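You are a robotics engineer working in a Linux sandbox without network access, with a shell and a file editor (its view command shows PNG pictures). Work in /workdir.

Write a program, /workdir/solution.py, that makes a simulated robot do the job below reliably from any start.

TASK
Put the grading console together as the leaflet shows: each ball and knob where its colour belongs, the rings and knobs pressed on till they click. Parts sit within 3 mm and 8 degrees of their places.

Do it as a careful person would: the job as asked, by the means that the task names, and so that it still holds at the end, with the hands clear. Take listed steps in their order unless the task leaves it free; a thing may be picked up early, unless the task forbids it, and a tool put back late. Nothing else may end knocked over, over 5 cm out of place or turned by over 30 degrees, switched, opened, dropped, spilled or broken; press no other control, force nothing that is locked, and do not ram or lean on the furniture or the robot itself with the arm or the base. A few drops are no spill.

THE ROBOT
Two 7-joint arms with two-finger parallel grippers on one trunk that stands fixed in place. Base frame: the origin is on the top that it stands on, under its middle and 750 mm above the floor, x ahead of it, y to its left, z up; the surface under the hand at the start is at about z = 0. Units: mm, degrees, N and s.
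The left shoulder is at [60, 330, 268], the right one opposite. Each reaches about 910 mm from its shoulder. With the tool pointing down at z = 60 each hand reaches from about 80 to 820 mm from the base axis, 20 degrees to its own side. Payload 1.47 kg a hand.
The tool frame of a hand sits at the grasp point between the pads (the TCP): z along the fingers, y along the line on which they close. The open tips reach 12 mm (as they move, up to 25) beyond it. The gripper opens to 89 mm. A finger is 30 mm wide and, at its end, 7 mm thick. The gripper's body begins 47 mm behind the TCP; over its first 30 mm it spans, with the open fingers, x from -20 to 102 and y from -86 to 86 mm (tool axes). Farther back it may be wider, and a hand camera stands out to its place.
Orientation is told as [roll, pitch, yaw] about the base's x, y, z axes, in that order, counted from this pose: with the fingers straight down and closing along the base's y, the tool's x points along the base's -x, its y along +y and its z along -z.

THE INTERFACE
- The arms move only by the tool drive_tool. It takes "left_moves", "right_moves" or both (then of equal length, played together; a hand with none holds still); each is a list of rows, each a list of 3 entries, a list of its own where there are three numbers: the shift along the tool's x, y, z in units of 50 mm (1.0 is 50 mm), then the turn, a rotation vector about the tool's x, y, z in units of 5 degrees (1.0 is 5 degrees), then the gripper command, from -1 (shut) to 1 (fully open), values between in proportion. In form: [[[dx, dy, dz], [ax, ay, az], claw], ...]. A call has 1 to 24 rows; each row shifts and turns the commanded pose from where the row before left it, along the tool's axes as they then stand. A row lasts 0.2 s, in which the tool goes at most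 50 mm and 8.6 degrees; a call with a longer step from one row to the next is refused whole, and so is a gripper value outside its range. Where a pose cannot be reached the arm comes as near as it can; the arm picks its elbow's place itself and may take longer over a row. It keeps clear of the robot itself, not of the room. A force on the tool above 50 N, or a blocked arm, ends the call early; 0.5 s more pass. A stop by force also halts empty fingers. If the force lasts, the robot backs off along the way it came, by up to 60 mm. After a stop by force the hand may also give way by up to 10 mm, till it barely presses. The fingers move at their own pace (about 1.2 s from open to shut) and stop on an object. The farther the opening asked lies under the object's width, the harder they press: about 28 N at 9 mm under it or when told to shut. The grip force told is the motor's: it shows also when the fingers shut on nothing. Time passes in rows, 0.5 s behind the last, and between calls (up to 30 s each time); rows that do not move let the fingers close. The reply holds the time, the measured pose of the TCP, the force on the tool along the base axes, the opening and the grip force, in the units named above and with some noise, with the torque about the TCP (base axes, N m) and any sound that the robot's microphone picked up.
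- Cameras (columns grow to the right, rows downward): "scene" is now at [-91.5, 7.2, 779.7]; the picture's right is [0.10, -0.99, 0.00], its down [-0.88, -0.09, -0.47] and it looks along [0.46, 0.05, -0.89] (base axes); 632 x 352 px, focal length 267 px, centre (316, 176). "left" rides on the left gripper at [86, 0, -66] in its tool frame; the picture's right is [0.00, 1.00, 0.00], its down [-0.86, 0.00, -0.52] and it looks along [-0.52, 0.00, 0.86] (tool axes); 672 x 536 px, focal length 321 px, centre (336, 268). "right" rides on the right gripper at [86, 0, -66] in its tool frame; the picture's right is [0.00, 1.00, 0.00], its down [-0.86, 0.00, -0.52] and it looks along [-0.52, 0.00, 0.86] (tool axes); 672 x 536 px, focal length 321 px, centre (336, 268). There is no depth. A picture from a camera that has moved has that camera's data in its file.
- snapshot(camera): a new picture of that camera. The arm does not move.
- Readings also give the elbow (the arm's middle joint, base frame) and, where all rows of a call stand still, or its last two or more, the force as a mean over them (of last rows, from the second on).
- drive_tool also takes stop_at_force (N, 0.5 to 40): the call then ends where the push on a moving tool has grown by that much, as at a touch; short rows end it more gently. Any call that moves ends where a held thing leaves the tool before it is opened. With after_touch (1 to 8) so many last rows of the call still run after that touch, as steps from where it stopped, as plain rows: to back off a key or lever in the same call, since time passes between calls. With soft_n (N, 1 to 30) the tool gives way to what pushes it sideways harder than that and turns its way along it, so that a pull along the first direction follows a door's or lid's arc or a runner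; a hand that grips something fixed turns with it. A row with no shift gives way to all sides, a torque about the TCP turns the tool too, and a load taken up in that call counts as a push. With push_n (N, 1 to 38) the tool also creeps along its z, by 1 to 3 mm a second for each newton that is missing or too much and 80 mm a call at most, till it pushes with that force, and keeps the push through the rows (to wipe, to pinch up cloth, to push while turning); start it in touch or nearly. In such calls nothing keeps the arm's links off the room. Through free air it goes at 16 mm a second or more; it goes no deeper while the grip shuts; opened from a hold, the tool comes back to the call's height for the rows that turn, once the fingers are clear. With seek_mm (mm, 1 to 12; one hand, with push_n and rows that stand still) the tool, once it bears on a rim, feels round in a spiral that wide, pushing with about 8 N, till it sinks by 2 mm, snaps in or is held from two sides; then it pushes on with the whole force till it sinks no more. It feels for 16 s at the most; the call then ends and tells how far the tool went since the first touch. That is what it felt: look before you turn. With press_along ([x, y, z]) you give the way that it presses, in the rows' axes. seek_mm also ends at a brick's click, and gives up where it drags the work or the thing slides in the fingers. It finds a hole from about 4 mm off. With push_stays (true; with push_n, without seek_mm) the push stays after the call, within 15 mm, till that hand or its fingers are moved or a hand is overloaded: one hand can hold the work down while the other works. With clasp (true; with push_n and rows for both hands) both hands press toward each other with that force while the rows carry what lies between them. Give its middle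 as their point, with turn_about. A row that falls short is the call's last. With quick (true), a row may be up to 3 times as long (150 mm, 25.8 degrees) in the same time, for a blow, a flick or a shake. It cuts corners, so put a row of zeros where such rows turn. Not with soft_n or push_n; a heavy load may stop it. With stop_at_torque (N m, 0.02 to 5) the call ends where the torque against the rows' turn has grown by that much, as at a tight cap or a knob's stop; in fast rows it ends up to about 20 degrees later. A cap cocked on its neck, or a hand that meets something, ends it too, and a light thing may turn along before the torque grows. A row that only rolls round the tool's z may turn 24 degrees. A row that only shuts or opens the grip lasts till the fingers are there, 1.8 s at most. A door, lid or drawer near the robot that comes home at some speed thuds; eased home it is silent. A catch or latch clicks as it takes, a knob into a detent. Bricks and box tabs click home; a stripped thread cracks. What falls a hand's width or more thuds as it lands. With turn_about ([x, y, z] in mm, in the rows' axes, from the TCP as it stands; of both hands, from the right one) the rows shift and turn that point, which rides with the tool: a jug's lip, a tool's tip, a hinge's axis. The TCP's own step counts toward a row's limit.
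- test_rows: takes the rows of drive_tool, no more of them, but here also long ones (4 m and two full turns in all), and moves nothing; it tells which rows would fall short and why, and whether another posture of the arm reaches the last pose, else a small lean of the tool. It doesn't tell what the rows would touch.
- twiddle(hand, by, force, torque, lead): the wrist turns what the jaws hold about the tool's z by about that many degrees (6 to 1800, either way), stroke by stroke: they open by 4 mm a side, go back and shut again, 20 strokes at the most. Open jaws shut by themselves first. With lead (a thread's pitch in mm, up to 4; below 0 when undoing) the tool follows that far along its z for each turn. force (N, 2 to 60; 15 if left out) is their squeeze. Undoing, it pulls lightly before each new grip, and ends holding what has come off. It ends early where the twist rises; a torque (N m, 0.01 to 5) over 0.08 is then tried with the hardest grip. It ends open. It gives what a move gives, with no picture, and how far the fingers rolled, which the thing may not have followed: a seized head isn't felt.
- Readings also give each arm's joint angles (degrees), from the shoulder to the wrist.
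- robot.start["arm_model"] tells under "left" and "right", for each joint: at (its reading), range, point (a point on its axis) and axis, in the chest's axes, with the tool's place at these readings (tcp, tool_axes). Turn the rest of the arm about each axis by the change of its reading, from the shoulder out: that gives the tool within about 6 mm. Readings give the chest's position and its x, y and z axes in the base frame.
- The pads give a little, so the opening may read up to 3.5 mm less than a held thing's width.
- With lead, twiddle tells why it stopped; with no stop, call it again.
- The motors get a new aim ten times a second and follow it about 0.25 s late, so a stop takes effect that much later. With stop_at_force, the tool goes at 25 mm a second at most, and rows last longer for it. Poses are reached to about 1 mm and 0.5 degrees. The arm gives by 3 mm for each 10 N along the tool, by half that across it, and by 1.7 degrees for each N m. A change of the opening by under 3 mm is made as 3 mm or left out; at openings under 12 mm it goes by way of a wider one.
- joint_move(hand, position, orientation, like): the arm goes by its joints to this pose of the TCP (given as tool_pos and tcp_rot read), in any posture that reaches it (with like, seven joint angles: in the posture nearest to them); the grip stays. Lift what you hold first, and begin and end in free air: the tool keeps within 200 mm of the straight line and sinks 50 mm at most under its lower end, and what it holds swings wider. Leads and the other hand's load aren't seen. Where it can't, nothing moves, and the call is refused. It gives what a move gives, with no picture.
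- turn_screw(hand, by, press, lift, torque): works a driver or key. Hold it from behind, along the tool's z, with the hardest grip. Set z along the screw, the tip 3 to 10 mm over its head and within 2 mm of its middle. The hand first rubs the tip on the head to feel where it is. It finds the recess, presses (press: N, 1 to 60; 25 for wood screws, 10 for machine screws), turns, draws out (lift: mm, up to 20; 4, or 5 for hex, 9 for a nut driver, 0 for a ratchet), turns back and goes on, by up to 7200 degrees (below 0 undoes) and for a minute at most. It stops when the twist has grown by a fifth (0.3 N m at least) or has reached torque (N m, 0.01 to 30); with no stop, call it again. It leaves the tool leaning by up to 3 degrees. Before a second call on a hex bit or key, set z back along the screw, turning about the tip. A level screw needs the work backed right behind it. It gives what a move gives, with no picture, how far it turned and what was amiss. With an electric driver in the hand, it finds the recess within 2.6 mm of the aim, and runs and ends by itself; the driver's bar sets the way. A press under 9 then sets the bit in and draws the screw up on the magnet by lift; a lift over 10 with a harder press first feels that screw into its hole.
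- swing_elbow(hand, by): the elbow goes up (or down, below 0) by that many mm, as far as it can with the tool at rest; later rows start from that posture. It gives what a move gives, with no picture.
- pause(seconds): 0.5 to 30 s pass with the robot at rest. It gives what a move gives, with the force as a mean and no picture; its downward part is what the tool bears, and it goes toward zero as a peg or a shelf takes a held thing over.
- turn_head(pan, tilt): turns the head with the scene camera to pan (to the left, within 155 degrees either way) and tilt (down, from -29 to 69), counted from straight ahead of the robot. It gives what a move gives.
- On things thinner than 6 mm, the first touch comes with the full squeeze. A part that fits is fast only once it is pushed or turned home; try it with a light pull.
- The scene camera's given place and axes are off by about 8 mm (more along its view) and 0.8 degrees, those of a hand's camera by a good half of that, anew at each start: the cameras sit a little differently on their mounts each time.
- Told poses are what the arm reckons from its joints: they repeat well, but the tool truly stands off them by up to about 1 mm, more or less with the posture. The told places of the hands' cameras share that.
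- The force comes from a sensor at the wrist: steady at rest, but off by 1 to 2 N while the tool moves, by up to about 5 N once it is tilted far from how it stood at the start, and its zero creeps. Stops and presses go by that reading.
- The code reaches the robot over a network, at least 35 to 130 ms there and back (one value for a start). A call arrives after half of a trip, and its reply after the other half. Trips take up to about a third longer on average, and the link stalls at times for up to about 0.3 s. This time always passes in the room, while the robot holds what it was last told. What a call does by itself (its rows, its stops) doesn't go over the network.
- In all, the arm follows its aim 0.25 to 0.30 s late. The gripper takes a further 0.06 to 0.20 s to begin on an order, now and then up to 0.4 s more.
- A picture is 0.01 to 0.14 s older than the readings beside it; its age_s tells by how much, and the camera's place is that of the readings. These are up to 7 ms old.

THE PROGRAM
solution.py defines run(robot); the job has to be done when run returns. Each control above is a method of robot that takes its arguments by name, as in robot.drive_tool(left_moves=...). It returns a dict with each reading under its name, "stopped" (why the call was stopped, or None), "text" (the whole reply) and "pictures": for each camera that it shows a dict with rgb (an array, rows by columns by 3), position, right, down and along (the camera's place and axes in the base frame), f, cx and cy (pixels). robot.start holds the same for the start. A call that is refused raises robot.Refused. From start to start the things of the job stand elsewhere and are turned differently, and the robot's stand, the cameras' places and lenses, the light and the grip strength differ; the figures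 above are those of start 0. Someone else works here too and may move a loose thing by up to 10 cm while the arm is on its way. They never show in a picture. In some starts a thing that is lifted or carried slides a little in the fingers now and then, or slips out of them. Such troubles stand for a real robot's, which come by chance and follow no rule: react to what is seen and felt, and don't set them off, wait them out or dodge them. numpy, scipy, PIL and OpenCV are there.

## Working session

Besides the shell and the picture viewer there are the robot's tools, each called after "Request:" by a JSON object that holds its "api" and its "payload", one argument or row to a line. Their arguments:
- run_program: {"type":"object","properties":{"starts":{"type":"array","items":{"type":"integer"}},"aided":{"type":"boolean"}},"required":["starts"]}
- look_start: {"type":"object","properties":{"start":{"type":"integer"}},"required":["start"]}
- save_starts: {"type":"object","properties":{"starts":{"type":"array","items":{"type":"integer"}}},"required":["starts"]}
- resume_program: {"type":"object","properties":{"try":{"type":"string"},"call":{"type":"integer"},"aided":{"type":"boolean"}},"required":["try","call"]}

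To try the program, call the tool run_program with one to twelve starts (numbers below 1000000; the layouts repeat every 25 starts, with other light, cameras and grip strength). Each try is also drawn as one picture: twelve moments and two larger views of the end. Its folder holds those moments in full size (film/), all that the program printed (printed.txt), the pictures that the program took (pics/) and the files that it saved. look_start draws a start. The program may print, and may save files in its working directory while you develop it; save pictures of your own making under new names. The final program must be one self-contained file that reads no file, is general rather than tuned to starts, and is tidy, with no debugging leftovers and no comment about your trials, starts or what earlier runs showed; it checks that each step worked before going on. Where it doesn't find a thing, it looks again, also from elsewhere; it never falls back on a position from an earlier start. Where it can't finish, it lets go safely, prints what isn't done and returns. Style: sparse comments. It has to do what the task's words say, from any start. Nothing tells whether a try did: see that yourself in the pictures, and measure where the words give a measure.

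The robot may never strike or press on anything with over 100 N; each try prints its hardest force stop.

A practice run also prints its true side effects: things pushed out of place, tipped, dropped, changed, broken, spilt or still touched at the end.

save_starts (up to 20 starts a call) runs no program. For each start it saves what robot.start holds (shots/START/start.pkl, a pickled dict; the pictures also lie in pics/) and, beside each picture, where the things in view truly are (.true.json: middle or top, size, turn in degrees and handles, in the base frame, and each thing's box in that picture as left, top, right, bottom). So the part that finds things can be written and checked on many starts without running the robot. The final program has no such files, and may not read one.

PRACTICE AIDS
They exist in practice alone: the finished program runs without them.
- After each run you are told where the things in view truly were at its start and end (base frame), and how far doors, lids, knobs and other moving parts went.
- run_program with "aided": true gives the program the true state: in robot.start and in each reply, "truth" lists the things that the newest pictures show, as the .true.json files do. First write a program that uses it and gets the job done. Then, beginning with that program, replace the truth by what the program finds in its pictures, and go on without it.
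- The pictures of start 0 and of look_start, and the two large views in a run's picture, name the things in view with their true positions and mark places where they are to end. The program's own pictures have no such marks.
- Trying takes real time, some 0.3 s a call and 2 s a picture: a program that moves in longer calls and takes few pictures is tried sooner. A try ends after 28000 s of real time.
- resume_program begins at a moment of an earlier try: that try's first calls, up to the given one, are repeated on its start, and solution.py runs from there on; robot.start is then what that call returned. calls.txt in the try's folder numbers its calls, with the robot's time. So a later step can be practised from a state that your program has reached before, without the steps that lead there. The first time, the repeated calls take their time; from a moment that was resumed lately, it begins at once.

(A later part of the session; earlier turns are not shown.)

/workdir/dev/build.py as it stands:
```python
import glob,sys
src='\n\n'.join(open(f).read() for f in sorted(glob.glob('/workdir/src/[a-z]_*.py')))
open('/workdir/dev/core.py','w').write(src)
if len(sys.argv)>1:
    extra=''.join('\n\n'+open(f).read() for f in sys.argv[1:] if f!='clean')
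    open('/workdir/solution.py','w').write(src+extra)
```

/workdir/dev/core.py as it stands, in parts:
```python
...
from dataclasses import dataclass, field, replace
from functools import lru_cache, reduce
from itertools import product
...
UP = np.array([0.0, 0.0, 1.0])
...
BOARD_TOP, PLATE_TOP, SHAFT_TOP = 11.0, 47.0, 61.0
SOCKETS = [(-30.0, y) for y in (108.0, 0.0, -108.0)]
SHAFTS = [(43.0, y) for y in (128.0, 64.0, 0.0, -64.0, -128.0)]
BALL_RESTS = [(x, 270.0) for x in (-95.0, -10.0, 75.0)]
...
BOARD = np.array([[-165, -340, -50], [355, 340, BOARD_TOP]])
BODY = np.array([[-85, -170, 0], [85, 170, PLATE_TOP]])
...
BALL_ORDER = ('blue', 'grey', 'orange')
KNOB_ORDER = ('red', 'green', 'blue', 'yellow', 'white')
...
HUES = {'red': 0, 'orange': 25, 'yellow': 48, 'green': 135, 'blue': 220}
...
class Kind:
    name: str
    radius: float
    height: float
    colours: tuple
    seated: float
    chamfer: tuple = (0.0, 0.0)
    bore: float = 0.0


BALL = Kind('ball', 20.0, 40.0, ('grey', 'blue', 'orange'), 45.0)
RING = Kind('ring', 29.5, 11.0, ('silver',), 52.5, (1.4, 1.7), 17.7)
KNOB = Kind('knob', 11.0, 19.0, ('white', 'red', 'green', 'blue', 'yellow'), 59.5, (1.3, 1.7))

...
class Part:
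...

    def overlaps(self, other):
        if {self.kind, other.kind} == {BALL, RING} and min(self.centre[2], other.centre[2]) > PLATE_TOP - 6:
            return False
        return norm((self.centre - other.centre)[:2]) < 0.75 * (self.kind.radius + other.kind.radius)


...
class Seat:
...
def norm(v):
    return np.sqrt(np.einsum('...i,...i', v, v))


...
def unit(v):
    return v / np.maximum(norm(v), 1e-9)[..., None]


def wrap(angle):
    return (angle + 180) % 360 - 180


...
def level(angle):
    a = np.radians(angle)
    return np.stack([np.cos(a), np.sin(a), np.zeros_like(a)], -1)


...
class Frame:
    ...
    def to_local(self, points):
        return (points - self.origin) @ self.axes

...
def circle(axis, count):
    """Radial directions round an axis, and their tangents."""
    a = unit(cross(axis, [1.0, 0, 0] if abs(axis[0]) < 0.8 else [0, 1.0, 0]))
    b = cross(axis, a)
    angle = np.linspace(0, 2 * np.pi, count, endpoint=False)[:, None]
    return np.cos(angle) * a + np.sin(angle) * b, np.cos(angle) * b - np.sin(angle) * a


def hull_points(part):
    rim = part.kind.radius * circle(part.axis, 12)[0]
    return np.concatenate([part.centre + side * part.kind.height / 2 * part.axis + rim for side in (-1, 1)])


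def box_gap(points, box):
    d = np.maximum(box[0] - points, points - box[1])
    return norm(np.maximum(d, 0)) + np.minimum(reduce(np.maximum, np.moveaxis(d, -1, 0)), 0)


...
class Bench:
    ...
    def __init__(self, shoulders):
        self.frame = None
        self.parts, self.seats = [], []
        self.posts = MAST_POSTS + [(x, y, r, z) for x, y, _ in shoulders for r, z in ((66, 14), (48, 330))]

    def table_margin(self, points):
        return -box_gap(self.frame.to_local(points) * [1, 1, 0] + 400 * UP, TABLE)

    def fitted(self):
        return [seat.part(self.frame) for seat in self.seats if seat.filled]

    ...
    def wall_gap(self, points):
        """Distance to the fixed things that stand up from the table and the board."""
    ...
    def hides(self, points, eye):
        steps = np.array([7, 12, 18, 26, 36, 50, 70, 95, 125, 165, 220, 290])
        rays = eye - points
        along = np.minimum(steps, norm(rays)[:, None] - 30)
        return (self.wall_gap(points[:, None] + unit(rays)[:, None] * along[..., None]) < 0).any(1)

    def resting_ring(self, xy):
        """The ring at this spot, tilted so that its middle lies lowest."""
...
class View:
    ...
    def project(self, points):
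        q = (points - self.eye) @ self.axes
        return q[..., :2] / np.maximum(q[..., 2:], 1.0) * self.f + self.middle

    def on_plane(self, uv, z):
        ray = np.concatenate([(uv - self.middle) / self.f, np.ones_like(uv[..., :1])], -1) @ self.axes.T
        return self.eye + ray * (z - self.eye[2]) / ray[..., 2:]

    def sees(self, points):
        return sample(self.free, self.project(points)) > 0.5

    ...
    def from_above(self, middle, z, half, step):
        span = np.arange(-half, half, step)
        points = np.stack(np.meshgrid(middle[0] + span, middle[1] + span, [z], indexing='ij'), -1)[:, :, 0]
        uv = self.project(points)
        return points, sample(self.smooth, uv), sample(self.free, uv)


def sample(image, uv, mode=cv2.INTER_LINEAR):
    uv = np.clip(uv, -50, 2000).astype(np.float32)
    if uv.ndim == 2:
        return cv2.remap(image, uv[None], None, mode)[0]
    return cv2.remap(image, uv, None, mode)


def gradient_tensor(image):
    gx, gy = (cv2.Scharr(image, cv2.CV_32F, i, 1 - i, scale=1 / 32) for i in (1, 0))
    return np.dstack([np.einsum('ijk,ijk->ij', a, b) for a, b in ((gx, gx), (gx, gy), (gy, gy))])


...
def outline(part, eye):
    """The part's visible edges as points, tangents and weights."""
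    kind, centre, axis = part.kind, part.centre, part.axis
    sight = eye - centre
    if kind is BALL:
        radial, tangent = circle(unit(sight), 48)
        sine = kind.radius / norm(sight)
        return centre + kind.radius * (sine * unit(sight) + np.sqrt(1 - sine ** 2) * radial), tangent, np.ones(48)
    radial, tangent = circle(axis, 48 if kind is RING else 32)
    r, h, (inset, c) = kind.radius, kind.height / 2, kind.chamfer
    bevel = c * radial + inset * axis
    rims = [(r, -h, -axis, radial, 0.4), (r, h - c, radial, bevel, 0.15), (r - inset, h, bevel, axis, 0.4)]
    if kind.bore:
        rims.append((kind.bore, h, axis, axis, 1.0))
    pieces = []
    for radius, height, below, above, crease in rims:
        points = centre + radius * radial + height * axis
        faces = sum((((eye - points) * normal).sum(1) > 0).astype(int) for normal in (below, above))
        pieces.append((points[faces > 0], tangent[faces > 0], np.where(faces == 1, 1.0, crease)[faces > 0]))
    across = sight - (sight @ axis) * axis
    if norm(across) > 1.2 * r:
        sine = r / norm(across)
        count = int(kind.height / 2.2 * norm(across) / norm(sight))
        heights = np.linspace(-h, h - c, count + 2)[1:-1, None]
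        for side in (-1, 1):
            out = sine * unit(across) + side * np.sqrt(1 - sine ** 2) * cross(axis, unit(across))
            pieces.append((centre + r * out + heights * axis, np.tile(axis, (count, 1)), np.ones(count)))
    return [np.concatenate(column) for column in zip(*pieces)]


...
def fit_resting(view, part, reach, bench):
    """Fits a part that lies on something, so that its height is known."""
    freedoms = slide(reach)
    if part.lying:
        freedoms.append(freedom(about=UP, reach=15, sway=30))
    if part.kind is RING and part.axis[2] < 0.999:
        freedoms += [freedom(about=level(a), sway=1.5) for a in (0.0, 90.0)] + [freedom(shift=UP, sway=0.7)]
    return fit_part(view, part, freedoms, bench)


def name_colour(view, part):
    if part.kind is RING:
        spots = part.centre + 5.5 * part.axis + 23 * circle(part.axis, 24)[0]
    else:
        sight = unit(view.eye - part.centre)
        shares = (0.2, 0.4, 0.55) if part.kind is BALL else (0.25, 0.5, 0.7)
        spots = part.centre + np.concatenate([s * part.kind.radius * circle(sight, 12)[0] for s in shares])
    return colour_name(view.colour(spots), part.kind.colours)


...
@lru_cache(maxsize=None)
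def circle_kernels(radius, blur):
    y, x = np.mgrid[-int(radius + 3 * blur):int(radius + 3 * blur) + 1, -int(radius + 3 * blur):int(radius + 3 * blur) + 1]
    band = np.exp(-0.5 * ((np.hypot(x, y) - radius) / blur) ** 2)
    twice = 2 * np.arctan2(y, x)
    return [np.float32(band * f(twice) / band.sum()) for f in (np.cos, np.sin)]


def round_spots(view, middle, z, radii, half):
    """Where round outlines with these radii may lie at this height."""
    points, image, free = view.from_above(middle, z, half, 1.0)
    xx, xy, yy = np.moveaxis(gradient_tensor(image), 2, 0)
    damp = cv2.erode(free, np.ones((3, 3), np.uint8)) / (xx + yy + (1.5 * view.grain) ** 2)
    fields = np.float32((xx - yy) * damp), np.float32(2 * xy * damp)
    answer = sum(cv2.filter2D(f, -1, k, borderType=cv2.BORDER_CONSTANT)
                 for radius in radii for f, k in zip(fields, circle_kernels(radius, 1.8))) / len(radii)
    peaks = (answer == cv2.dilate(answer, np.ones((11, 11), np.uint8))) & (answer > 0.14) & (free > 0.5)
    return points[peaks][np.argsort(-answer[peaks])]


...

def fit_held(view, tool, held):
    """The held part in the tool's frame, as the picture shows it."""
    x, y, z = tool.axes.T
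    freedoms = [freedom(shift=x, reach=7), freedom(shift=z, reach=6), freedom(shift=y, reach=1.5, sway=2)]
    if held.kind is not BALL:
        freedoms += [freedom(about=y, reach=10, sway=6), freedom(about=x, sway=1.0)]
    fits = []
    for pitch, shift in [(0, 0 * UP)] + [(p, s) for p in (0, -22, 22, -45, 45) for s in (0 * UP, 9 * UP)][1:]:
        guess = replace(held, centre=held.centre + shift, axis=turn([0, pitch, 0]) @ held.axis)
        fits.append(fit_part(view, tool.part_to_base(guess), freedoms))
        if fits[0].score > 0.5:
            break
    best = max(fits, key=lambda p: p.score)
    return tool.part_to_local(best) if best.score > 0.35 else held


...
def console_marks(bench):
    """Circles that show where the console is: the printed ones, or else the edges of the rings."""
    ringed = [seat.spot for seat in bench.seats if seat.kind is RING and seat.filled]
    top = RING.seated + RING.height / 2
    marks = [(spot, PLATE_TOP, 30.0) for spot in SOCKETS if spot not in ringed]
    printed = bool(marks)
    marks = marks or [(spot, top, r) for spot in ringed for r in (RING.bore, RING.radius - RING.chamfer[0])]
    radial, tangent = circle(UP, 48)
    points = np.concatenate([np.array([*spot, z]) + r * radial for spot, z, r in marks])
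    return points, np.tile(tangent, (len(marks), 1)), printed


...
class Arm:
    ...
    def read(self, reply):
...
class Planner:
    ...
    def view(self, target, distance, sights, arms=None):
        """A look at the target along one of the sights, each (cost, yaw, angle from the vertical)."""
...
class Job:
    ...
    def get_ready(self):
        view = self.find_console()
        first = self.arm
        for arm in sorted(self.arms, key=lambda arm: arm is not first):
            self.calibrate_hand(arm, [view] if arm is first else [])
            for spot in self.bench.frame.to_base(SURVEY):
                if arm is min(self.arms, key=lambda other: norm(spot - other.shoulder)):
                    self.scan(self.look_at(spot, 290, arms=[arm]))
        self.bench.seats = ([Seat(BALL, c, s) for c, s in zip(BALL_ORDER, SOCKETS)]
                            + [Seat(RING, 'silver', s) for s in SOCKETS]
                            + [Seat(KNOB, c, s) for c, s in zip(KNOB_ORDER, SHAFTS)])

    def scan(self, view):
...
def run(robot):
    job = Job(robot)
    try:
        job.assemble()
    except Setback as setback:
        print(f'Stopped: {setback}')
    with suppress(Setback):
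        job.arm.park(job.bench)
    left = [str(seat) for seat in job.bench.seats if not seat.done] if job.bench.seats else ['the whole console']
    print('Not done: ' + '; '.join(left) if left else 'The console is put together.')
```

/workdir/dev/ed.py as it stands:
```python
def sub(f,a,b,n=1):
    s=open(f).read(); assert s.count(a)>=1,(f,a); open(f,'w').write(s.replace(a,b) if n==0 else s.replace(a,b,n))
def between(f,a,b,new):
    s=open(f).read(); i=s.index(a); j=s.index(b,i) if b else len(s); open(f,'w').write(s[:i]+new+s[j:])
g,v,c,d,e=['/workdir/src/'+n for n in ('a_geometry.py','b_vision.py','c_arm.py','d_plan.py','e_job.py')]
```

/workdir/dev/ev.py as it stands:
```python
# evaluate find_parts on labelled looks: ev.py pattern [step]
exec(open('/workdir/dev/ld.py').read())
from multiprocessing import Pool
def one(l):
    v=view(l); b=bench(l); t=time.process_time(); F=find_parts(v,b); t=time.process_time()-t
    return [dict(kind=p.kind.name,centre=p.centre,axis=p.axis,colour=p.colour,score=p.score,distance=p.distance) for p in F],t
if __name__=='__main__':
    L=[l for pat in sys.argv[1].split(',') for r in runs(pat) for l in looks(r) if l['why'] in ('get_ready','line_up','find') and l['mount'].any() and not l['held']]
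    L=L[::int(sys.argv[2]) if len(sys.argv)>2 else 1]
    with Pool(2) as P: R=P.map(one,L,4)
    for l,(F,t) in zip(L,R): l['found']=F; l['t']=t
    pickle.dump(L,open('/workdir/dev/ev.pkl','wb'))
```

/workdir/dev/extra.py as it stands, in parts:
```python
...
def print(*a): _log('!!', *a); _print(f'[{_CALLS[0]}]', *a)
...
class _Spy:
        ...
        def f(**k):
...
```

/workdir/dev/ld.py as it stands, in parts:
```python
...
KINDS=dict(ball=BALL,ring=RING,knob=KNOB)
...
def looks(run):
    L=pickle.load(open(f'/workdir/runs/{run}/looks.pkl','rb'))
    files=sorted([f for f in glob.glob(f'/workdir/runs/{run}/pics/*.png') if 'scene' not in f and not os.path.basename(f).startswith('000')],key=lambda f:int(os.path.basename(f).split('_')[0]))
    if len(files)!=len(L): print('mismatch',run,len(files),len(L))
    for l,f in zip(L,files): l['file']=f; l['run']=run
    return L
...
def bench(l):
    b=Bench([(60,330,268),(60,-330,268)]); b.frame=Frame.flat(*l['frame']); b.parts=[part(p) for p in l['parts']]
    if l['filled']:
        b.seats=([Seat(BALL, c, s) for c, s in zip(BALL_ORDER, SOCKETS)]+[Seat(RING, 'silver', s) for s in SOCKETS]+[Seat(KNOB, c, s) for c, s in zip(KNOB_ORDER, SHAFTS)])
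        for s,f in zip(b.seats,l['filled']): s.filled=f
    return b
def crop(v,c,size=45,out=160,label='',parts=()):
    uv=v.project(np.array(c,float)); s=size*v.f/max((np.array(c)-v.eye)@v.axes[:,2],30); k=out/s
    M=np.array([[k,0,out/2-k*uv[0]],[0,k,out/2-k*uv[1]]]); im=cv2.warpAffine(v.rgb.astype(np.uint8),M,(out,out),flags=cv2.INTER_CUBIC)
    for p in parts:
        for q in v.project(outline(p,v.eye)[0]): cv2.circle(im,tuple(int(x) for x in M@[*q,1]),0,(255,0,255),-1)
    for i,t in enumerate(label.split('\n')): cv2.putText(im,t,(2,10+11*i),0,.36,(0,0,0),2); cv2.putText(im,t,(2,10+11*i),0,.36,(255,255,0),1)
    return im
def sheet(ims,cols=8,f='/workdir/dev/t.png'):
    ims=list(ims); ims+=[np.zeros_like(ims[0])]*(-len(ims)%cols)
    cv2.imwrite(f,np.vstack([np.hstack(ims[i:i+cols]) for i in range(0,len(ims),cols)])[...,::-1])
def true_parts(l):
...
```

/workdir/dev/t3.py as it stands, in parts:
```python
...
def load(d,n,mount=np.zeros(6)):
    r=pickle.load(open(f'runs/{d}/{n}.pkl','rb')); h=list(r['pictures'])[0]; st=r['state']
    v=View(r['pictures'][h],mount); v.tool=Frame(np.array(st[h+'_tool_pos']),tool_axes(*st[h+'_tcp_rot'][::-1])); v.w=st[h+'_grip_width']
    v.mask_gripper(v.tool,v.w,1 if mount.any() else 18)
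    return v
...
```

```bash
cd /workdir; cat > dev/q.py <<'E'
exec(open('/workdir/dev/ed.py').read())
sub(g,"    bore: float = 0.0\n","    bores: tuple = ()\n")
sub(g,"RING = Kind('ring', 29.5, 11.0, ('silver',), 52.5, (1.4, 1.7), 17.7)","RING = Kind('ring', 29.0, 11.0, ('silver',), 52.5, (1.05, 1.6), (17.25, 20.5))")
sub(g,"KNOB = Kind('knob', 11.0, 19.0, ('white', 'red', 'green', 'blue', 'yellow'), 59.5, (1.3, 1.7))","KNOB = Kind('knob', 10.9, 19.0, ('white', 'red', 'green', 'blue', 'yellow'), 59.5, (1.2, 1.8))")
sub(g,"""    def overlaps(self, other):""","""    def flipped(self):
        return replace(self, axis=-self.axis)

    def overlaps(self, other):""")
sub(v,"""    if kind.bore:
        rims.append((kind.bore, h, axis, axis, 1.0))
""","""    rims += [(bore, side * h, side * axis, side * axis, 1.0) for bore, side in zip(kind.bores, (1, -1))]
""")
sub(v,"part.kind is RING and part.axis[2] < 0.999:\n        freedoms","part.kind is RING and abs(part.axis[2]) < 0.999:\n        freedoms")
sub(v,"spots = part.centre + 5.5 * part.axis + 23 * circle(part.axis, 24)[0]","spots = part.centre + RING.height / 2 * UP + 24 * circle(part.axis, 24)[0]")
sub(v,"(RING.bore, RING.radius - RING.chamfer[0])","(RING.bores[0], RING.radius - RING.chamfer[0])")
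between(v,"def round_spots","def fit_held",'''def peaks(points, answer, least):
    top = (answer == cv2.dilate(answer, np.ones((11, 11), np.uint8))) & (answer > least)
    return points[top][np.argsort(-answer[top])]


def round_spots(view, middle, z, half, radii):
    """Where round outlines with these radii may lie at this height."""
    points, image, free = view.from_above(middle, z, half, 1.0)
    xx, xy, yy = np.moveaxis(gradient_tensor(image), 2, 0)
    damp = cv2.erode(free, np.ones((3, 3), np.uint8)) / (xx + yy + (1.5 * view.grain) ** 2)
    fields = np.float32((xx - yy) * damp), np.float32(2 * xy * damp)
    answer = sum(cv2.filter2D(f, -1, k, borderType=cv2.BORDER_CONSTANT) for f, k in zip(fields, circle_kernels(radii)))
    return peaks(points, answer * (free > 0.5), 0.14)


def contrast(rgb, other):
    """How much a colour stands out from another, by its hue or by being brighter."""
    ratio = np.log((rgb + 12) / (other + 12))
    brighter = ratio.mean(-1, keepdims=True)
    return norm(ratio - brighter) + 0.6 * np.maximum(brighter[..., 0], 0)


def small_spots(view, middle, z, half):
    """Where a patch of a knob's size stands out from what lies round it."""
    points, image, free = view.from_above(middle, z, half, 2.0)
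    image = cv2.GaussianBlur(image, (0, 0), 1.5)
    sides = [np.where(np.roll(free, shift, (0, 1)) > 0.5, contrast(image, np.roll(image, shift, (0, 1))), 0.3)
             for shift in np.rint(12 * level(np.arange(0, 360, 45))[:, :2]).astype(int)]
    return peaks(points, cv2.GaussianBlur(np.float32(np.sort(sides, 0)[1] * (free > 0.5)), (0, 0), 2.5), 0.07)


def guesses(view, bench, kind, spot):
    """The ways a part could lie so that it shows at this spot."""
    uv = view.project(spot)
    for floor in (PLATE_TOP,) if spot[2] > PLATE_TOP else (0.0, BOARD_TOP):
        if kind is RING:
            top = flat = view.on_plane(uv, floor + kind.height)
            for _ in range(2):
                ring = bench.resting_ring(top[:2])
                top = view.on_plane(uv, ring.centre[2] + kind.height / 2)
            yield bench.resting_ring((top - ring.axis * kind.height / 2)[:2])
            if bench.floor(flat) == floor and ring.axis[2] < 0.999:
                yield Part(RING, flat - UP * kind.height / 2)
            continue
        centre = view.on_plane(uv, floor + kind.radius)
        if floor in bench.floor(centre + 8 * level(np.arange(0, 360, 45))):
            yield Part(kind, view.on_plane(uv, floor + kind.height / 2))
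            if kind is KNOB:
                yield from (Part(kind, centre, level(float(yaw))) for yaw in range(0, 180, 30))


def plausible(view, bench, part):
    """Whether a part can lie there, and is more than the look of something on the kit."""
    if bench.wall_gap(part.centre) < 0.3 * part.kind.height or bench.table_margin(part.centre) < 0:
        return False
    if part.kind is RING:
        behind = bench.frame.to_local(view.on_plane(view.project(part.centre + RING.height / 2 * UP), PLATE_TOP))
        return all(norm(behind[:2] - seat.spot) > 8 for seat in bench.seats if seat.kind is BALL and not seat.filled)
    floor = part.centre[2] - part.half_height
    floors = bench.floor(part.centre + (2 if floor > 5 else 6) * level(np.arange(0, 360, 45)))
    if not ((abs(floors - floor) < 2).any() if floor > 5 else (floors == 0).all()):
        return False
    if part.kind is BALL and floor < PLATE_TOP - 2:
        return True
    radial = part.kind.radius * circle(unit(view.eye - part.centre), 16)[0]
    around = sample(view.smooth, view.project(part.centre + 2.1 * radial))
    return np.percentile(contrast(view.colour(part.centre + 0.5 * radial) * view.white, around), 25) > 0.07


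def part_at(view, bench, kind, spot):
    """The best match for a part of this kind that shows at about this spot, or None."""
    def best_of(parts, reach):
        fits = [fit_resting(view, part, reach, bench) for part in parts]
        return max((p for p in fits if p.score > 0.25 and plausible(view, bench, p)), key=lambda p: p.score, default=None)

    best = best_of(guesses(view, bench, kind, spot), 8.0 if kind is KNOB else 5.0)
    if best and kind is KNOB and best.score < 0.6:
        best = best_of([best, *guesses(view, bench, kind, best.centre)], 3.0)
    if best and (kind is RING or best.lying):
        best = best_of([best, best.flipped()], 2.0)
    colour = best and name_colour(view, best)
    return replace(best, colour=colour) if colour else None


def find_parts(view, bench):
    """All the loose parts that this picture shows."""
    ahead, half = view.on_plane(view.middle - [0, 60], 0.0), min(330, int(1.1 * view.eye[2]))
    searches = [(RING, 11, partial(round_spots, radii=(17.5, 20.0, 28.5))),
                (BALL, 20, partial(round_spots, radii=(21.0,))), (KNOB, 10, small_spots)]
    found = []
    for (kind, height, search), floor in product(searches, (6.0, PLATE_TOP)):
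        spots = search(view, ahead, floor + height, half)
        if len(spots):
            off_console = box_gap(bench.frame.to_local(spots) * [1, 1, 0] + UP, BODY)
            keep = off_console < 8 if floor == PLATE_TOP else off_console > 0
            spots = spots[keep & (bench.table_margin(spots) > 0) & ~bench.hides(spots + 8 * UP, view.eye)]
        for spot in spots[:14]:
            known = bench.fitted() + [part for part in found if part.score > 0.6]
            if not any(norm(p.centre - view.on_plane(view.project(spot), p.centre[2])) < 0.8 * p.spread
                       and (kind is not RING or p.kind is RING) for p in known):
                found += filter(None, [part_at(view, bench, kind, spot)])
    kept = bench.fitted()
    for part in sorted(found, key=lambda p: -p.score):
        if not any(part.overlaps(other) for other in kept):
            kept.append(part)
    return [part for part in kept if part.score > 0.42]


''')
between(v,"def circle_kernels","def peaks",'''def circle_kernels(radii):
    size = int(max(radii)) + 6
    y, x = np.mgrid[-size:size + 1, -size:size + 1]
    bands = [np.exp(-0.5 * ((np.hypot(x, y) - radius) / 1.8) ** 2) for radius in radii]
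    band = np.mean([band / band.sum() for band in bands], 0)
    return [np.float32(band * f(2 * np.arctan2(y, x))) for f in (np.cos, np.sin)]


''')
sub(g,"lru_cache, reduce","lru_cache, partial, reduce")
sub(e,"""        self.bench.seats = ([Seat(BALL, c, s) for c, s in zip(BALL_ORDER, SOCKETS)]
                            + [Seat(RING, 'silver', s) for s in SOCKETS]
                            + [Seat(KNOB, c, s) for c, s in zip(KNOB_ORDER, SHAFTS)])
""","")
sub(g,"        self.parts, self.seats = [], []\n","""        self.parts = []
        self.seats = ([Seat(BALL, c, s) for c, s in zip(BALL_ORDER, SOCKETS)] + [Seat(RING, 'silver', s) for s in SOCKETS]
                      + [Seat(KNOB, c, s) for c, s in zip(KNOB_ORDER, SHAFTS)])
""")
sub(e,"""if not seat.done] if job.bench.seats else ['the whole console']""","if not seat.done]")
E
python3 dev/q.py; python3 dev/build.py; time python3 dev/ev.py '010_*' 2; python3 dev/rep.py FP,miss,pose,yaw,tilt,colour
```

```text
('ball', 'far') {'ok': 4} err 2.1
('ball', 'grey') {'FP': 4} 
('ball', 'mid') {'ok': 35, 'miss': 1} err 1.2
('ball', 'near') {'ok': 25, 'miss': 1} err 1.2
('knob', 'far') {'ok': 12, 'pose': 3, 'off': 2} err 1.8
('knob', 'green') {'FP': 3} 
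('knob', 'mid') {'ok': 82, 'miss': 2, 'pose': 2} err 1.2
('knob', 'near') {'ok': 87, 'off': 1, 'miss': 1} err 1.1
('knob-lying', 'far') {'ok': 8} err 2.3
('knob-lying', 'mid') {'ok': 22, 'yaw': 1} err 1.0
('knob-lying', 'near') {'ok': 25, 'miss': 1} err 0.9
('knob-lying', 'white') {'FP': 6} 
('ring', 'far') {'off': 2, 'ok': 8} err 1.5
('ring', 'mid') {'off': 2, 'ok': 39} err 1.5
('ring', 'near') {'ok': 36, 'miss': 1} err 0.8
('ring', 'silver') {'FP': 50} 
148 looks; time 1.72 max 2.74 {'FP': 63, 'off': 7, 'pose': 5, 'miss': 7, 'yaw': 1}
('ball', '') 46 [0.48 0.52 0.58 0.63 0.82]
('ball', 'grey') 18 [0.53 0.55 0.58 0.65 0.74]
('knob', '') 134 [0.5  0.56 0.64 0.7  0.78]
('knob', 'white') 47 [0.49 0.54 0.63 0.73 0.79]
('knob-lying', '') 37 [0.43 0.44 0.53 0.66 0.76]
('knob-lying', 'white') 18 [0.53 0.63 0.7  0.75 0.81]
('ring', '') 83 [0.45 0.59 0.66 0.73 0.82]
FP [0.44 0.47 0.56 0.76]
real	2m13.135s
user	4m16.602s
sys	0m5.143s
```

View /workdir/dev/t.png

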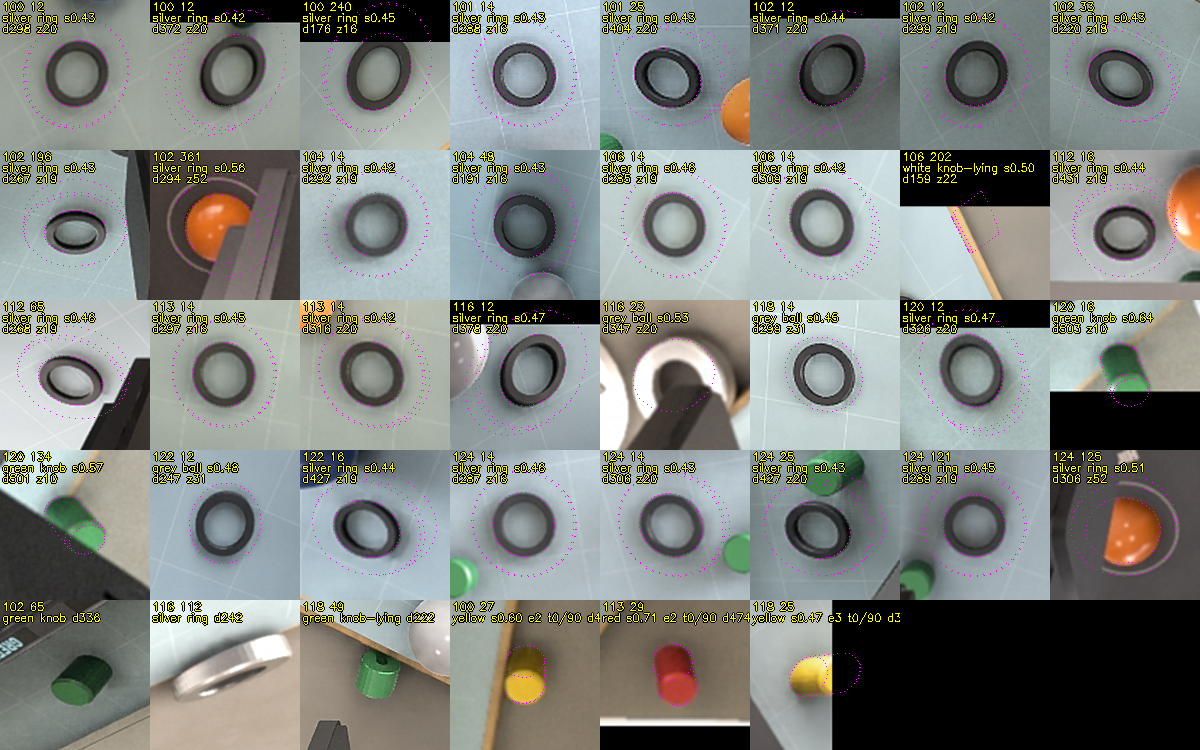

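```bash
cd /workdir; cat > dev/dbg.py <<'E'
exec(open('/workdir/dev/ld.py').read())
ims=[]
for a in sys.argv[1:]:
    run,call,col,kind=a.split(':'); run=run if '_' in run else '010_start'+run
    l=[l for l in looks(run) if l['call']==int(call)][0]; v=view(l); b=bench(l); K=KINDS[kind]
    for p in true_parts(l):
        if p.colour!=col or p.kind is not K: continue
        ahead, half = v.on_plane(v.middle - [0, 60], 0.0), min(330, int(1.1 * v.eye[2]))
        z=6+{BALL:20,RING:11,KNOB:10}[K]
        S=small_spots(v,ahead,z,half) if K is KNOB else round_spots(v,ahead,z,half,(21.,) if K is BALL else (17.5,20.,28.5))
        d=norm(S-v.on_plane(v.project(p.centre),z)); i=d.argmin()
        q=fit_resting(v,p,3,b); r=part_at(v,b,K,S[i])
        print(a,p.centre,'spot',i,round(d[i],1),'hidden',b.hides(S[i:i+1]+8*UP,v.eye),'true fit %.2f'%q.score,np.round(q.centre,1),plausible(v,b,q),name_colour(v,q),'part_at',r and (np.round(r.centre),r.axis.round(2),round(r.score,2)),'local',b.frame.to_local(p.centre).round(),'half',half,ahead.round())
        ims.append(crop(v,p.centre,70,300,a,[q]))
sheet(ims,4)
E
python3 dev/dbg.py 102:65:green:knob 118:49:green:knob 100:33:grey:ball 118:25:grey:ball
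```

```text
102:65:green:knob [483.  -6.  21.] spot 2 68.0 hidden [ True] true fit 0.78 [487.8  -6.4  21. ] True green part_at None local [123.  16.  21.] half 214 [480. 237.   0.]
118:49:green:knob [182.  62.  11.] spot 0 1.6 hidden [False] true fit 0.34 [183.8  61.   11. ] True green part_at (array([182.,  61.,  10.]), array([0., 0., 1.]), np.float64(0.39)) local [-176.  183.   11.] half 210 [244.  56.   0.]
100:33:grey:ball [236. 190.  31.] spot 8 11.0 hidden [False] true fit 0.75 [237.  189.3  31. ] True grey part_at None local [-124.  209.   31.] half 214 [297. 304.   0.]
118:25:grey:ball [235.  46.  31.] spot 4 8.9 hidden [False] true fit 0.40 [233.8  45.2  31. ] True grey part_at (array([234.,  45.,  31.]), array([0., 0., 1.]), np.float64(0.39)) local [-123.  166.   31.] half 330 [ 438. -110.    0.]
```

View /workdir/dev/t.png

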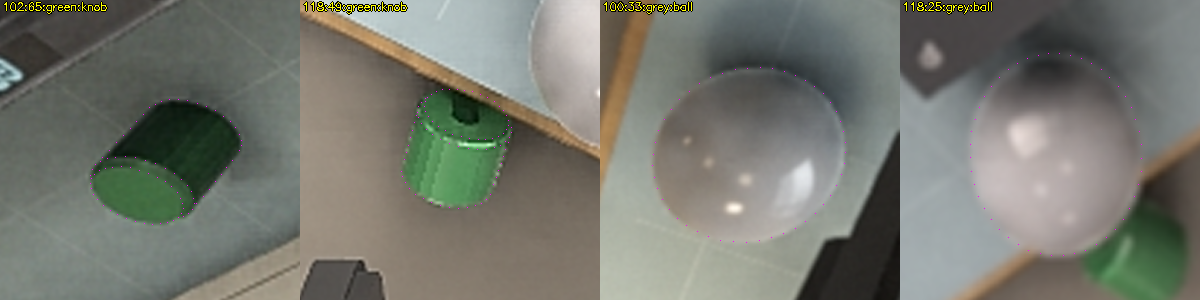

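```bash
cd /workdir; cat > dev/q.py <<'E'
exec(open('/workdir/dev/ed.py').read())
between(v,"def plausible","def find_parts",'''def plausible(view, bench, part):
    """Whether a part can lie there, and is more than the look of something on the kit."""
    if bench.wall_gap(part.centre) < 0.3 * part.kind.height or bench.table_margin(part.centre) < 0:
        return False
    if part.kind is RING:
        top = view.project(part.centre + RING.height / 2 * UP)
        return part.score > 0.62 or all(norm(bench.frame.to_local(view.on_plane(top, z))[:2] - circles).min() > 12
                                        for circles, z in ((SOCKETS, PLATE_TOP), (BALL_RESTS, BOARD_TOP + 4)))
    floor = part.centre[2] - part.half_height
    floors = bench.floor(part.centre + (2 if floor > 5 else 6) * level(np.arange(0, 360, 45)))
    if not ((abs(floors - floor) < 2).any() if floor > 5 else (floors == 0).all()):
        return False
    radial = part.kind.radius * circle(unit(view.eye - part.centre), 16)[0]
    if part.kind is BALL and floor < PLATE_TOP - 2:
        middle, rim = (view.colour(part.centre + share * radial).sum() for share in (0.3, 0.75))
        return 0.6 < rim / middle < 1.5
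    around = sample(view.smooth, view.project(part.centre + 2.1 * radial))
    return np.percentile(contrast(view.colour(part.centre + 0.5 * radial) * view.white, around), 25) > 0.07


def part_at(view, bench, kind, spot):
    """The best match for a part of this kind that shows at about this spot, or None."""
    def best_of(parts, reach):
        fits = sorted((fit_resting(view, part, reach, bench) for part in parts), key=lambda p: -p.score)
        return next((p for p in fits if p.score > 0.25 and plausible(view, bench, p)), None)

    def both_ways(parts):
        return parts + [part.flipped() for part in parts if kind is RING or part.lying]

    first = list(guesses(view, bench, kind, spot))
    best = best_of(both_ways(first) if kind is RING else first, {BALL: 11.0, RING: 5.0, KNOB: 8.0}[kind])
    if best and kind is KNOB:
        others = list(guesses(view, bench, kind, best.centre)) if best.score < 0.6 else []
        best = best_of(both_ways([best] + others), 3.0)
    colour = best and name_colour(view, best)
    return replace(best, colour=colour) if colour else None


''')
sub(g,"""        steps = np.array([7, 12, 18, 26, 36, 50, 70, 95, 125, 165, 220, 290])
        rays = eye - points
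        along = np.minimum(steps, norm(rays)[:, None] - 30)
        return (self.wall_gap(points[:, None] + unit(rays)[:, None] * along[..., None]) < 0).any(1)
""","""        steps = np.array([4, 8, 12, 18, 26, 36, 50, 70, 95, 125, 165, 220, 290])
        rays = eye - points
        along = points[:, None] + unit(rays)[:, None] * np.minimum(steps, norm(rays)[:, None] - 30)[..., None]
        return (np.minimum(self.wall_gap(along), box_gap(self.frame.to_local(along), BOARD)) < 0).any(1)
""")
sub(v,"return [part for part in kept if part.score > 0.42]","return [part for part in kept if part.score > 0.45]")
E
python3 dev/q.py; python3 dev/build.py; time python3 dev/ev.py '010_*' 1; python3 dev/rep.py FP,miss,pose,yaw,tilt,colour
```

```text
('ball', 'blue') {'FP': 1} 
('ball', 'far') {'ok': 4, 'off': 1} err 2.5
('ball', 'grey') {'FP': 2} 
('ball', 'mid') {'ok': 68, 'miss': 3, 'off': 1} err 1.2
('ball', 'near') {'ok': 50} err 1.1
('knob', 'far') {'ok': 29, 'pose': 7, 'off': 3} err 2.1
('knob', 'mid') {'ok': 166, 'colour': 1, 'off': 2, 'miss': 3, 'pose': 1} err 1.1
('knob', 'near') {'ok': 162, 'miss': 2, 'off': 1, 'colour': 1} err 1.1
('knob-lying', 'blue') {'FP': 1} 
('knob-lying', 'far') {'ok': 13} err 1.9
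('knob-lying', 'mid') {'ok': 50, 'miss': 2} err 1.1
('knob-lying', 'near') {'ok': 42, 'miss': 1} err 0.9
('knob-lying', 'white') {'FP': 6} 
('ring', 'far') {'off': 3, 'ok': 18} err 1.4
('ring', 'mid') {'off': 3, 'ok': 75, 'tilt': 1} err 1.4
('ring', 'near') {'ok': 67, 'miss': 8} err 0.8
295 looks; time 1.87 max 3.06 {'colour': 2, 'off': 14, 'pose': 8, 'FP': 10, 'miss': 19, 'tilt': 1}
('ball', '') 83 [0.51 0.53 0.58 0.65 0.82]
('ball', 'grey') 39 [0.53 0.55 0.59 0.66 0.75]
('knob', '') 269 [0.46 0.55 0.63 0.7  0.78]
('knob', 'white') 88 [0.49 0.55 0.64 0.72 0.78]
('knob-lying', '') 72 [0.46 0.47 0.54 0.63 0.75]
('knob-lying', 'white') 33 [0.54 0.64 0.7  0.78 0.84]
('ring', '') 160 [0.45 0.6  0.68 0.73 0.81]
FP [0.49 0.53 0.74 0.91]
real	4m47.077s
user	9m14.463s
sys	0m10.782s
```

View /workdir/dev/t.png

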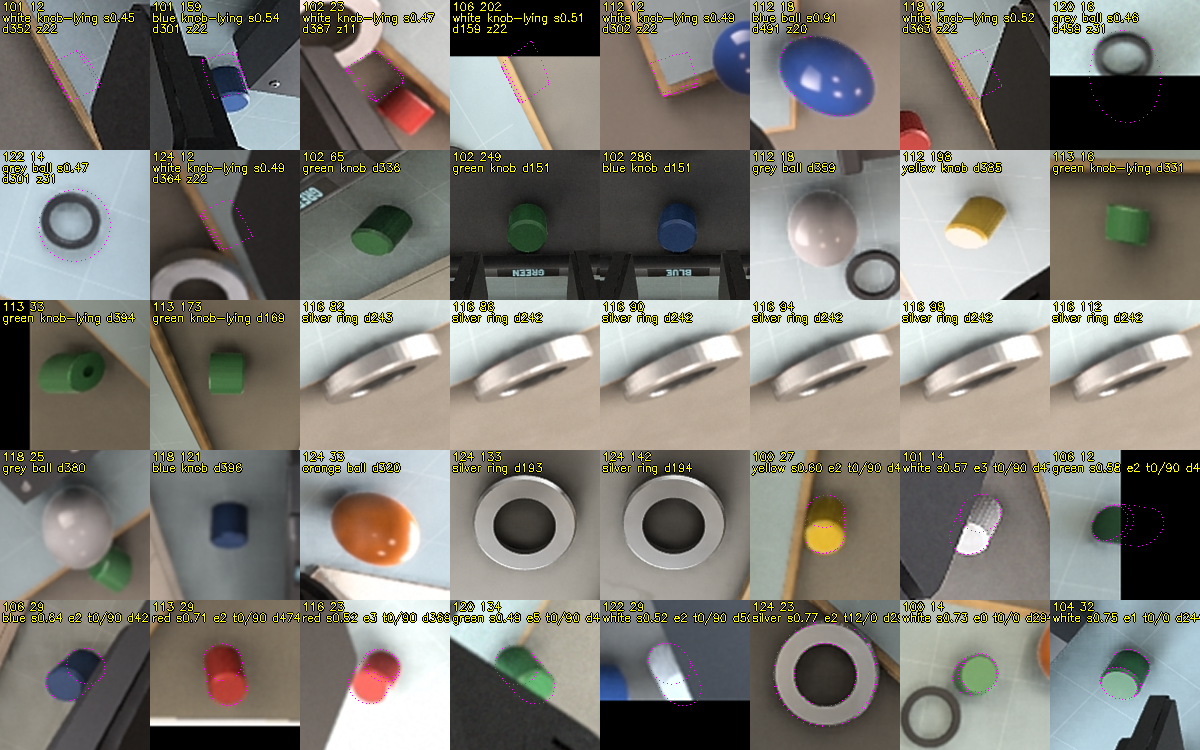

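```bash
cd /workdir; python3 dev/dbg.py 113:173:green:knob 113:16:green:knob 124:133:silver:ring 102:249:green:knob 112:18:grey:ball | cut -c1-260; cat > dev/q.py <<'E'
exec(open('/workdir/dev/ld.py').read())
L=pickle.load(open('/workdir/dev/ev.pkl','rb')); R={}
for l in L:
    v=None
    for p in true_parts(l):
        for d in l['found']:
            f=part(d)
            if f.kind is p.kind and norm(f.centre-p.centre)<7:
                v=v or view(l); sight=unit(v.eye-f.centre)
                if f.kind is RING: spots=f.centre+5.5*UP+24*circle(f.axis,24)[0]
                else: spots=f.centre+np.concatenate([s*f.kind.radius*circle(sight,12)[0] for s in ((0.2,.4,.55) if f.kind is BALL else (.3,.55,.8))])
                spots=spots[v.sees(spots)]
                if not len(spots): continue
                c=sample(v.smooth,v.project(spots))/v.white; hsv=cv2.cvtColor(np.float32(c[None]/c.max()),cv2.COLOR_RGB2HSV)[0]
                m=v.colour(spots); h=cv2.cvtColor(np.float32([[m/m.max()]]),cv2.COLOR_RGB2HSV)[0,0]
                R.setdefault((p.kind.name,p.colour),[]).append((h[1],np.percentile(hsv[:,1],75),wrap(h[0]-HUES.get(p.colour,0))))
for k,r in sorted(R.items()): r=np.array(r); print(k,len(r),'sat',np.percentile(r[:,0],[0,3,50,97,100]).round(2),'p75',np.percentile(r[:,1],[0,3,50,97,100]).round(2),'hue',np.percentile(r[:,2],[0,3,50,97,100]).round())
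E
python3 dev/q.py
```

```text
113:173:green:knob [166. 222.  11.] spot 0 1.8 hidden [False] true fit 0.42 [165.1 220.7  11. ] True green part_at (array([165., 221.,  11.]), array([ 0.97, -0.25,  0.  ]), np.float64(0.44)) local [-194.  141.   11.] half 151 [175. 278.   0.]
113:16:green:knob [166. 222.  11.] spot 3 1.1 hidden [False] true fit 0.35 [166.6 220.4  11. ] True green part_at (array([166., 221.,  11.]), array([-0.98,  0.18,  0.  ]), np.float64(0.38)) local [-195.  141.   11.] half 330 [155.  81.   0.]
124:133:silver:ring [330.  88.  53.] spot 14 581.9 hidden [False] true fit 0.00 [330.  88.  53.] True silver part_at None local [-30. 108.  53.] half 196 [ 285. -428.    0.]
124:133:silver:ring [330. -20.  53.] spot 14 443.0 hidden [False] true fit 0.00 [330. -20.  53.] True silver part_at None local [-29.   0.  53.] half 196 [ 285. -428.    0.]
124:133:silver:ring [ 304. -425.    6.] spot 0 8.9 hidden [False] true fit 0.70 [ 302.8 -425.8    6. ] True silver part_at None local [ -53. -405.    6.] half 196 [ 285. -428.    0.]
102:249:green:knob [403.  44.  61.] spot 2 5.3 hidden [ True] true fit 0.57 [404.9  44.9  61. ] False green part_at None local [43. 65. 61.] half 204 [389.  50.   0.]
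112:18:grey:ball [460. 397.  31.] spot 36 7.3 hidden [False] true fit 0.43 [462.3 398.7  31. ] True grey part_at (array([462., 399.,  31.]), array([0., 0., 1.]), np.float64(0.42)) local [ 98. 218.  31.] half 330 [448. 195.   0.]
('ball', 'blue') 36 sat [0.51 0.53 0.61 0.68 0.69] p75 [0.59 0.59 0.65 0.7  0.7 ] hue [2. 2. 4. 6. 7.]
('ball', 'grey') 40 sat [0.04 0.05 0.07 0.15 0.17] p75 [0.05 0.06 0.08 0.18 0.21] hue [-151. -150. -141. -136. -131.]
('ball', 'orange') 48 sat [0.47 0.52 0.73 0.77 0.78] p75 [0.57 0.63 0.75 0.79 0.83] hue [-2. -2.  1.  9. 10.]
('knob', 'blue') 92 sat [0.42 0.5  0.59 0.65 0.66] p75 [0.43 0.51 0.61 0.67 0.69] hue [-3. -2. -0.  2.  2.]
('knob', 'green') 72 sat [0.32 0.35 0.45 0.5  0.51] p75 [0.33 0.39 0.45 0.51 0.52] hue [-6. -2.  3. 10. 13.]
('knob', 'red') 90 sat [0.5  0.52 0.61 0.66 0.67] p75 [0.51 0.54 0.63 0.7  0.72] hue [-2. -1.  1.  3.  3.]
('knob', 'white') 123 sat [0.01 0.01 0.06 0.15 0.21] p75 [0.01 0.02 0.08 0.17 0.21] hue [-179. -174. -156.  173.  179.]
('knob', 'yellow') 101 sat [0.43 0.47 0.64 0.74 0.74] p75 [0.49 0.53 0.66 0.77 0.8 ] hue [-1. -1.  3. 15. 21.]
('ring', 'silver') 167 sat [0.   0.01 0.05 0.16 0.22] p75 [0.01 0.02 0.07 0.19 0.24] hue [-172. -163. -145.  110.  174.]
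```

View /workdir/dev/t.png

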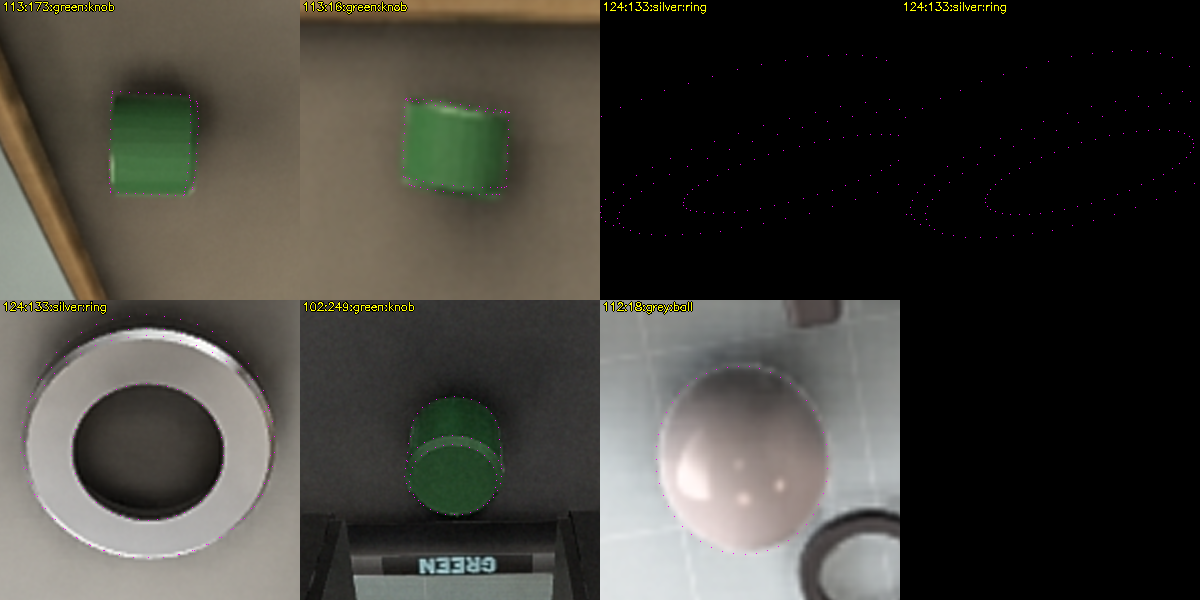

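```bash
cd /workdir; cat > dev/q.py <<'E'
exec(open('/workdir/dev/ld.py').read())
L=pickle.load(open('/workdir/dev/ev.pkl','rb'))[::2]; R={}
for l in L:
    v=view(l); b=bench(l); T=[]
    for p in true_parts(l):
        h=hull_points(p)
        if p.centre[2]<40 and (v.sees(h)&~b.hides(h+2*UP,v.eye)).mean()>.85 and norm(p.centre-v.eye)<400 and not (p.kind is RING and p.tilt>2):
            if p.kind is not BALL and not p.lying: p.centre[2]=(11 if p.centre[2]>14 else 0)+p.kind.height/2
            T.append(p)
    for k in (1,2,3):
        lum=v.smooth.mean(2,keepdims=True); v.tensor=gradient_tensor(lum+k*(v.smooth-lum)); v.grain=1+2*np.sqrt(np.median(v.tensor[...,0]+v.tensor[...,2]))
        for p in T:
            q=max((fit_resting(v,x,4,b) for x in ([p,p.flipped()] if p.lying else [p])),key=lambda p:p.score)
            R.setdefault((p.kind.name,p.colour,k),[]).append((q.score,norm(q.centre-p.centre)))
for k,r in sorted(R.items()): r=np.array(r); print(k,len(r),np.percentile(r[:,0],[0,10,50]).round(2),np.percentile(r[:,1],[50,90]).round(2))
E
python3 dev/q.py
```

```text
('ball', 'blue', 1) 16 [0.52 0.55 0.61] [1.45 2.29]
('ball', 'blue', 2) 16 [0.58 0.59 0.64] [1.4  2.09]
('ball', 'blue', 3) 16 [0.59 0.62 0.68] [1.32 2.06]
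('ball', 'grey', 1) 17 [0.4  0.55 0.65] [1.18 1.84]
('ball', 'grey', 2) 17 [0.42 0.56 0.65] [1.17 1.84]
('ball', 'grey', 3) 17 [0.44 0.55 0.66] [1.16 1.84]
('ball', 'orange', 1) 23 [0.51 0.59 0.73] [0.92 1.95]
('ball', 'orange', 2) 23 [0.58 0.67 0.8 ] [0.98 1.81]
('ball', 'orange', 3) 23 [0.63 0.69 0.83] [0.99 1.8 ]
('knob', 'blue', 1) 42 [0.5  0.59 0.7 ] [0.99 1.98]
('knob', 'blue', 2) 42 [0.6  0.66 0.74] [1.13 2.18]
('knob', 'blue', 3) 42 [0.61 0.67 0.75] [1.16 2.22]
('knob', 'green', 1) 26 [0.45 0.55 0.68] [1.15 2.44]
('knob', 'green', 2) 26 [0.55 0.64 0.72] [1.15 2.36]
('knob', 'green', 3) 26 [0.62 0.67 0.73] [1.17 2.3 ]
('knob', 'red', 1) 40 [0.5  0.55 0.69] [1.22 1.82]
('knob', 'red', 2) 40 [0.57 0.64 0.73] [1.2  1.83]
('knob', 'red', 3) 40 [0.59 0.67 0.73] [1.19 1.86]
('knob', 'white', 1) 54 [0.49 0.56 0.73] [0.99 1.93]
('knob', 'white', 2) 54 [0.49 0.6  0.74] [0.99 1.92]
('knob', 'white', 3) 54 [0.49 0.62 0.73] [0.99 1.92]
('knob', 'yellow', 1) 44 [0.57 0.61 0.73] [1.02 1.74]
('knob', 'yellow', 2) 44 [0.6  0.66 0.77] [1.08 1.82]
('knob', 'yellow', 3) 44 [0.56 0.68 0.77] [1.07 1.87]
('ring', 'silver', 1) 41 [0.61 0.67 0.72] [1.14 2.15]
('ring', 'silver', 2) 41 [0.62 0.67 0.72] [1.14 2.14]
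('ring', 'silver', 3) 41 [0.63 0.67 0.73] [1.15 2.14]
```

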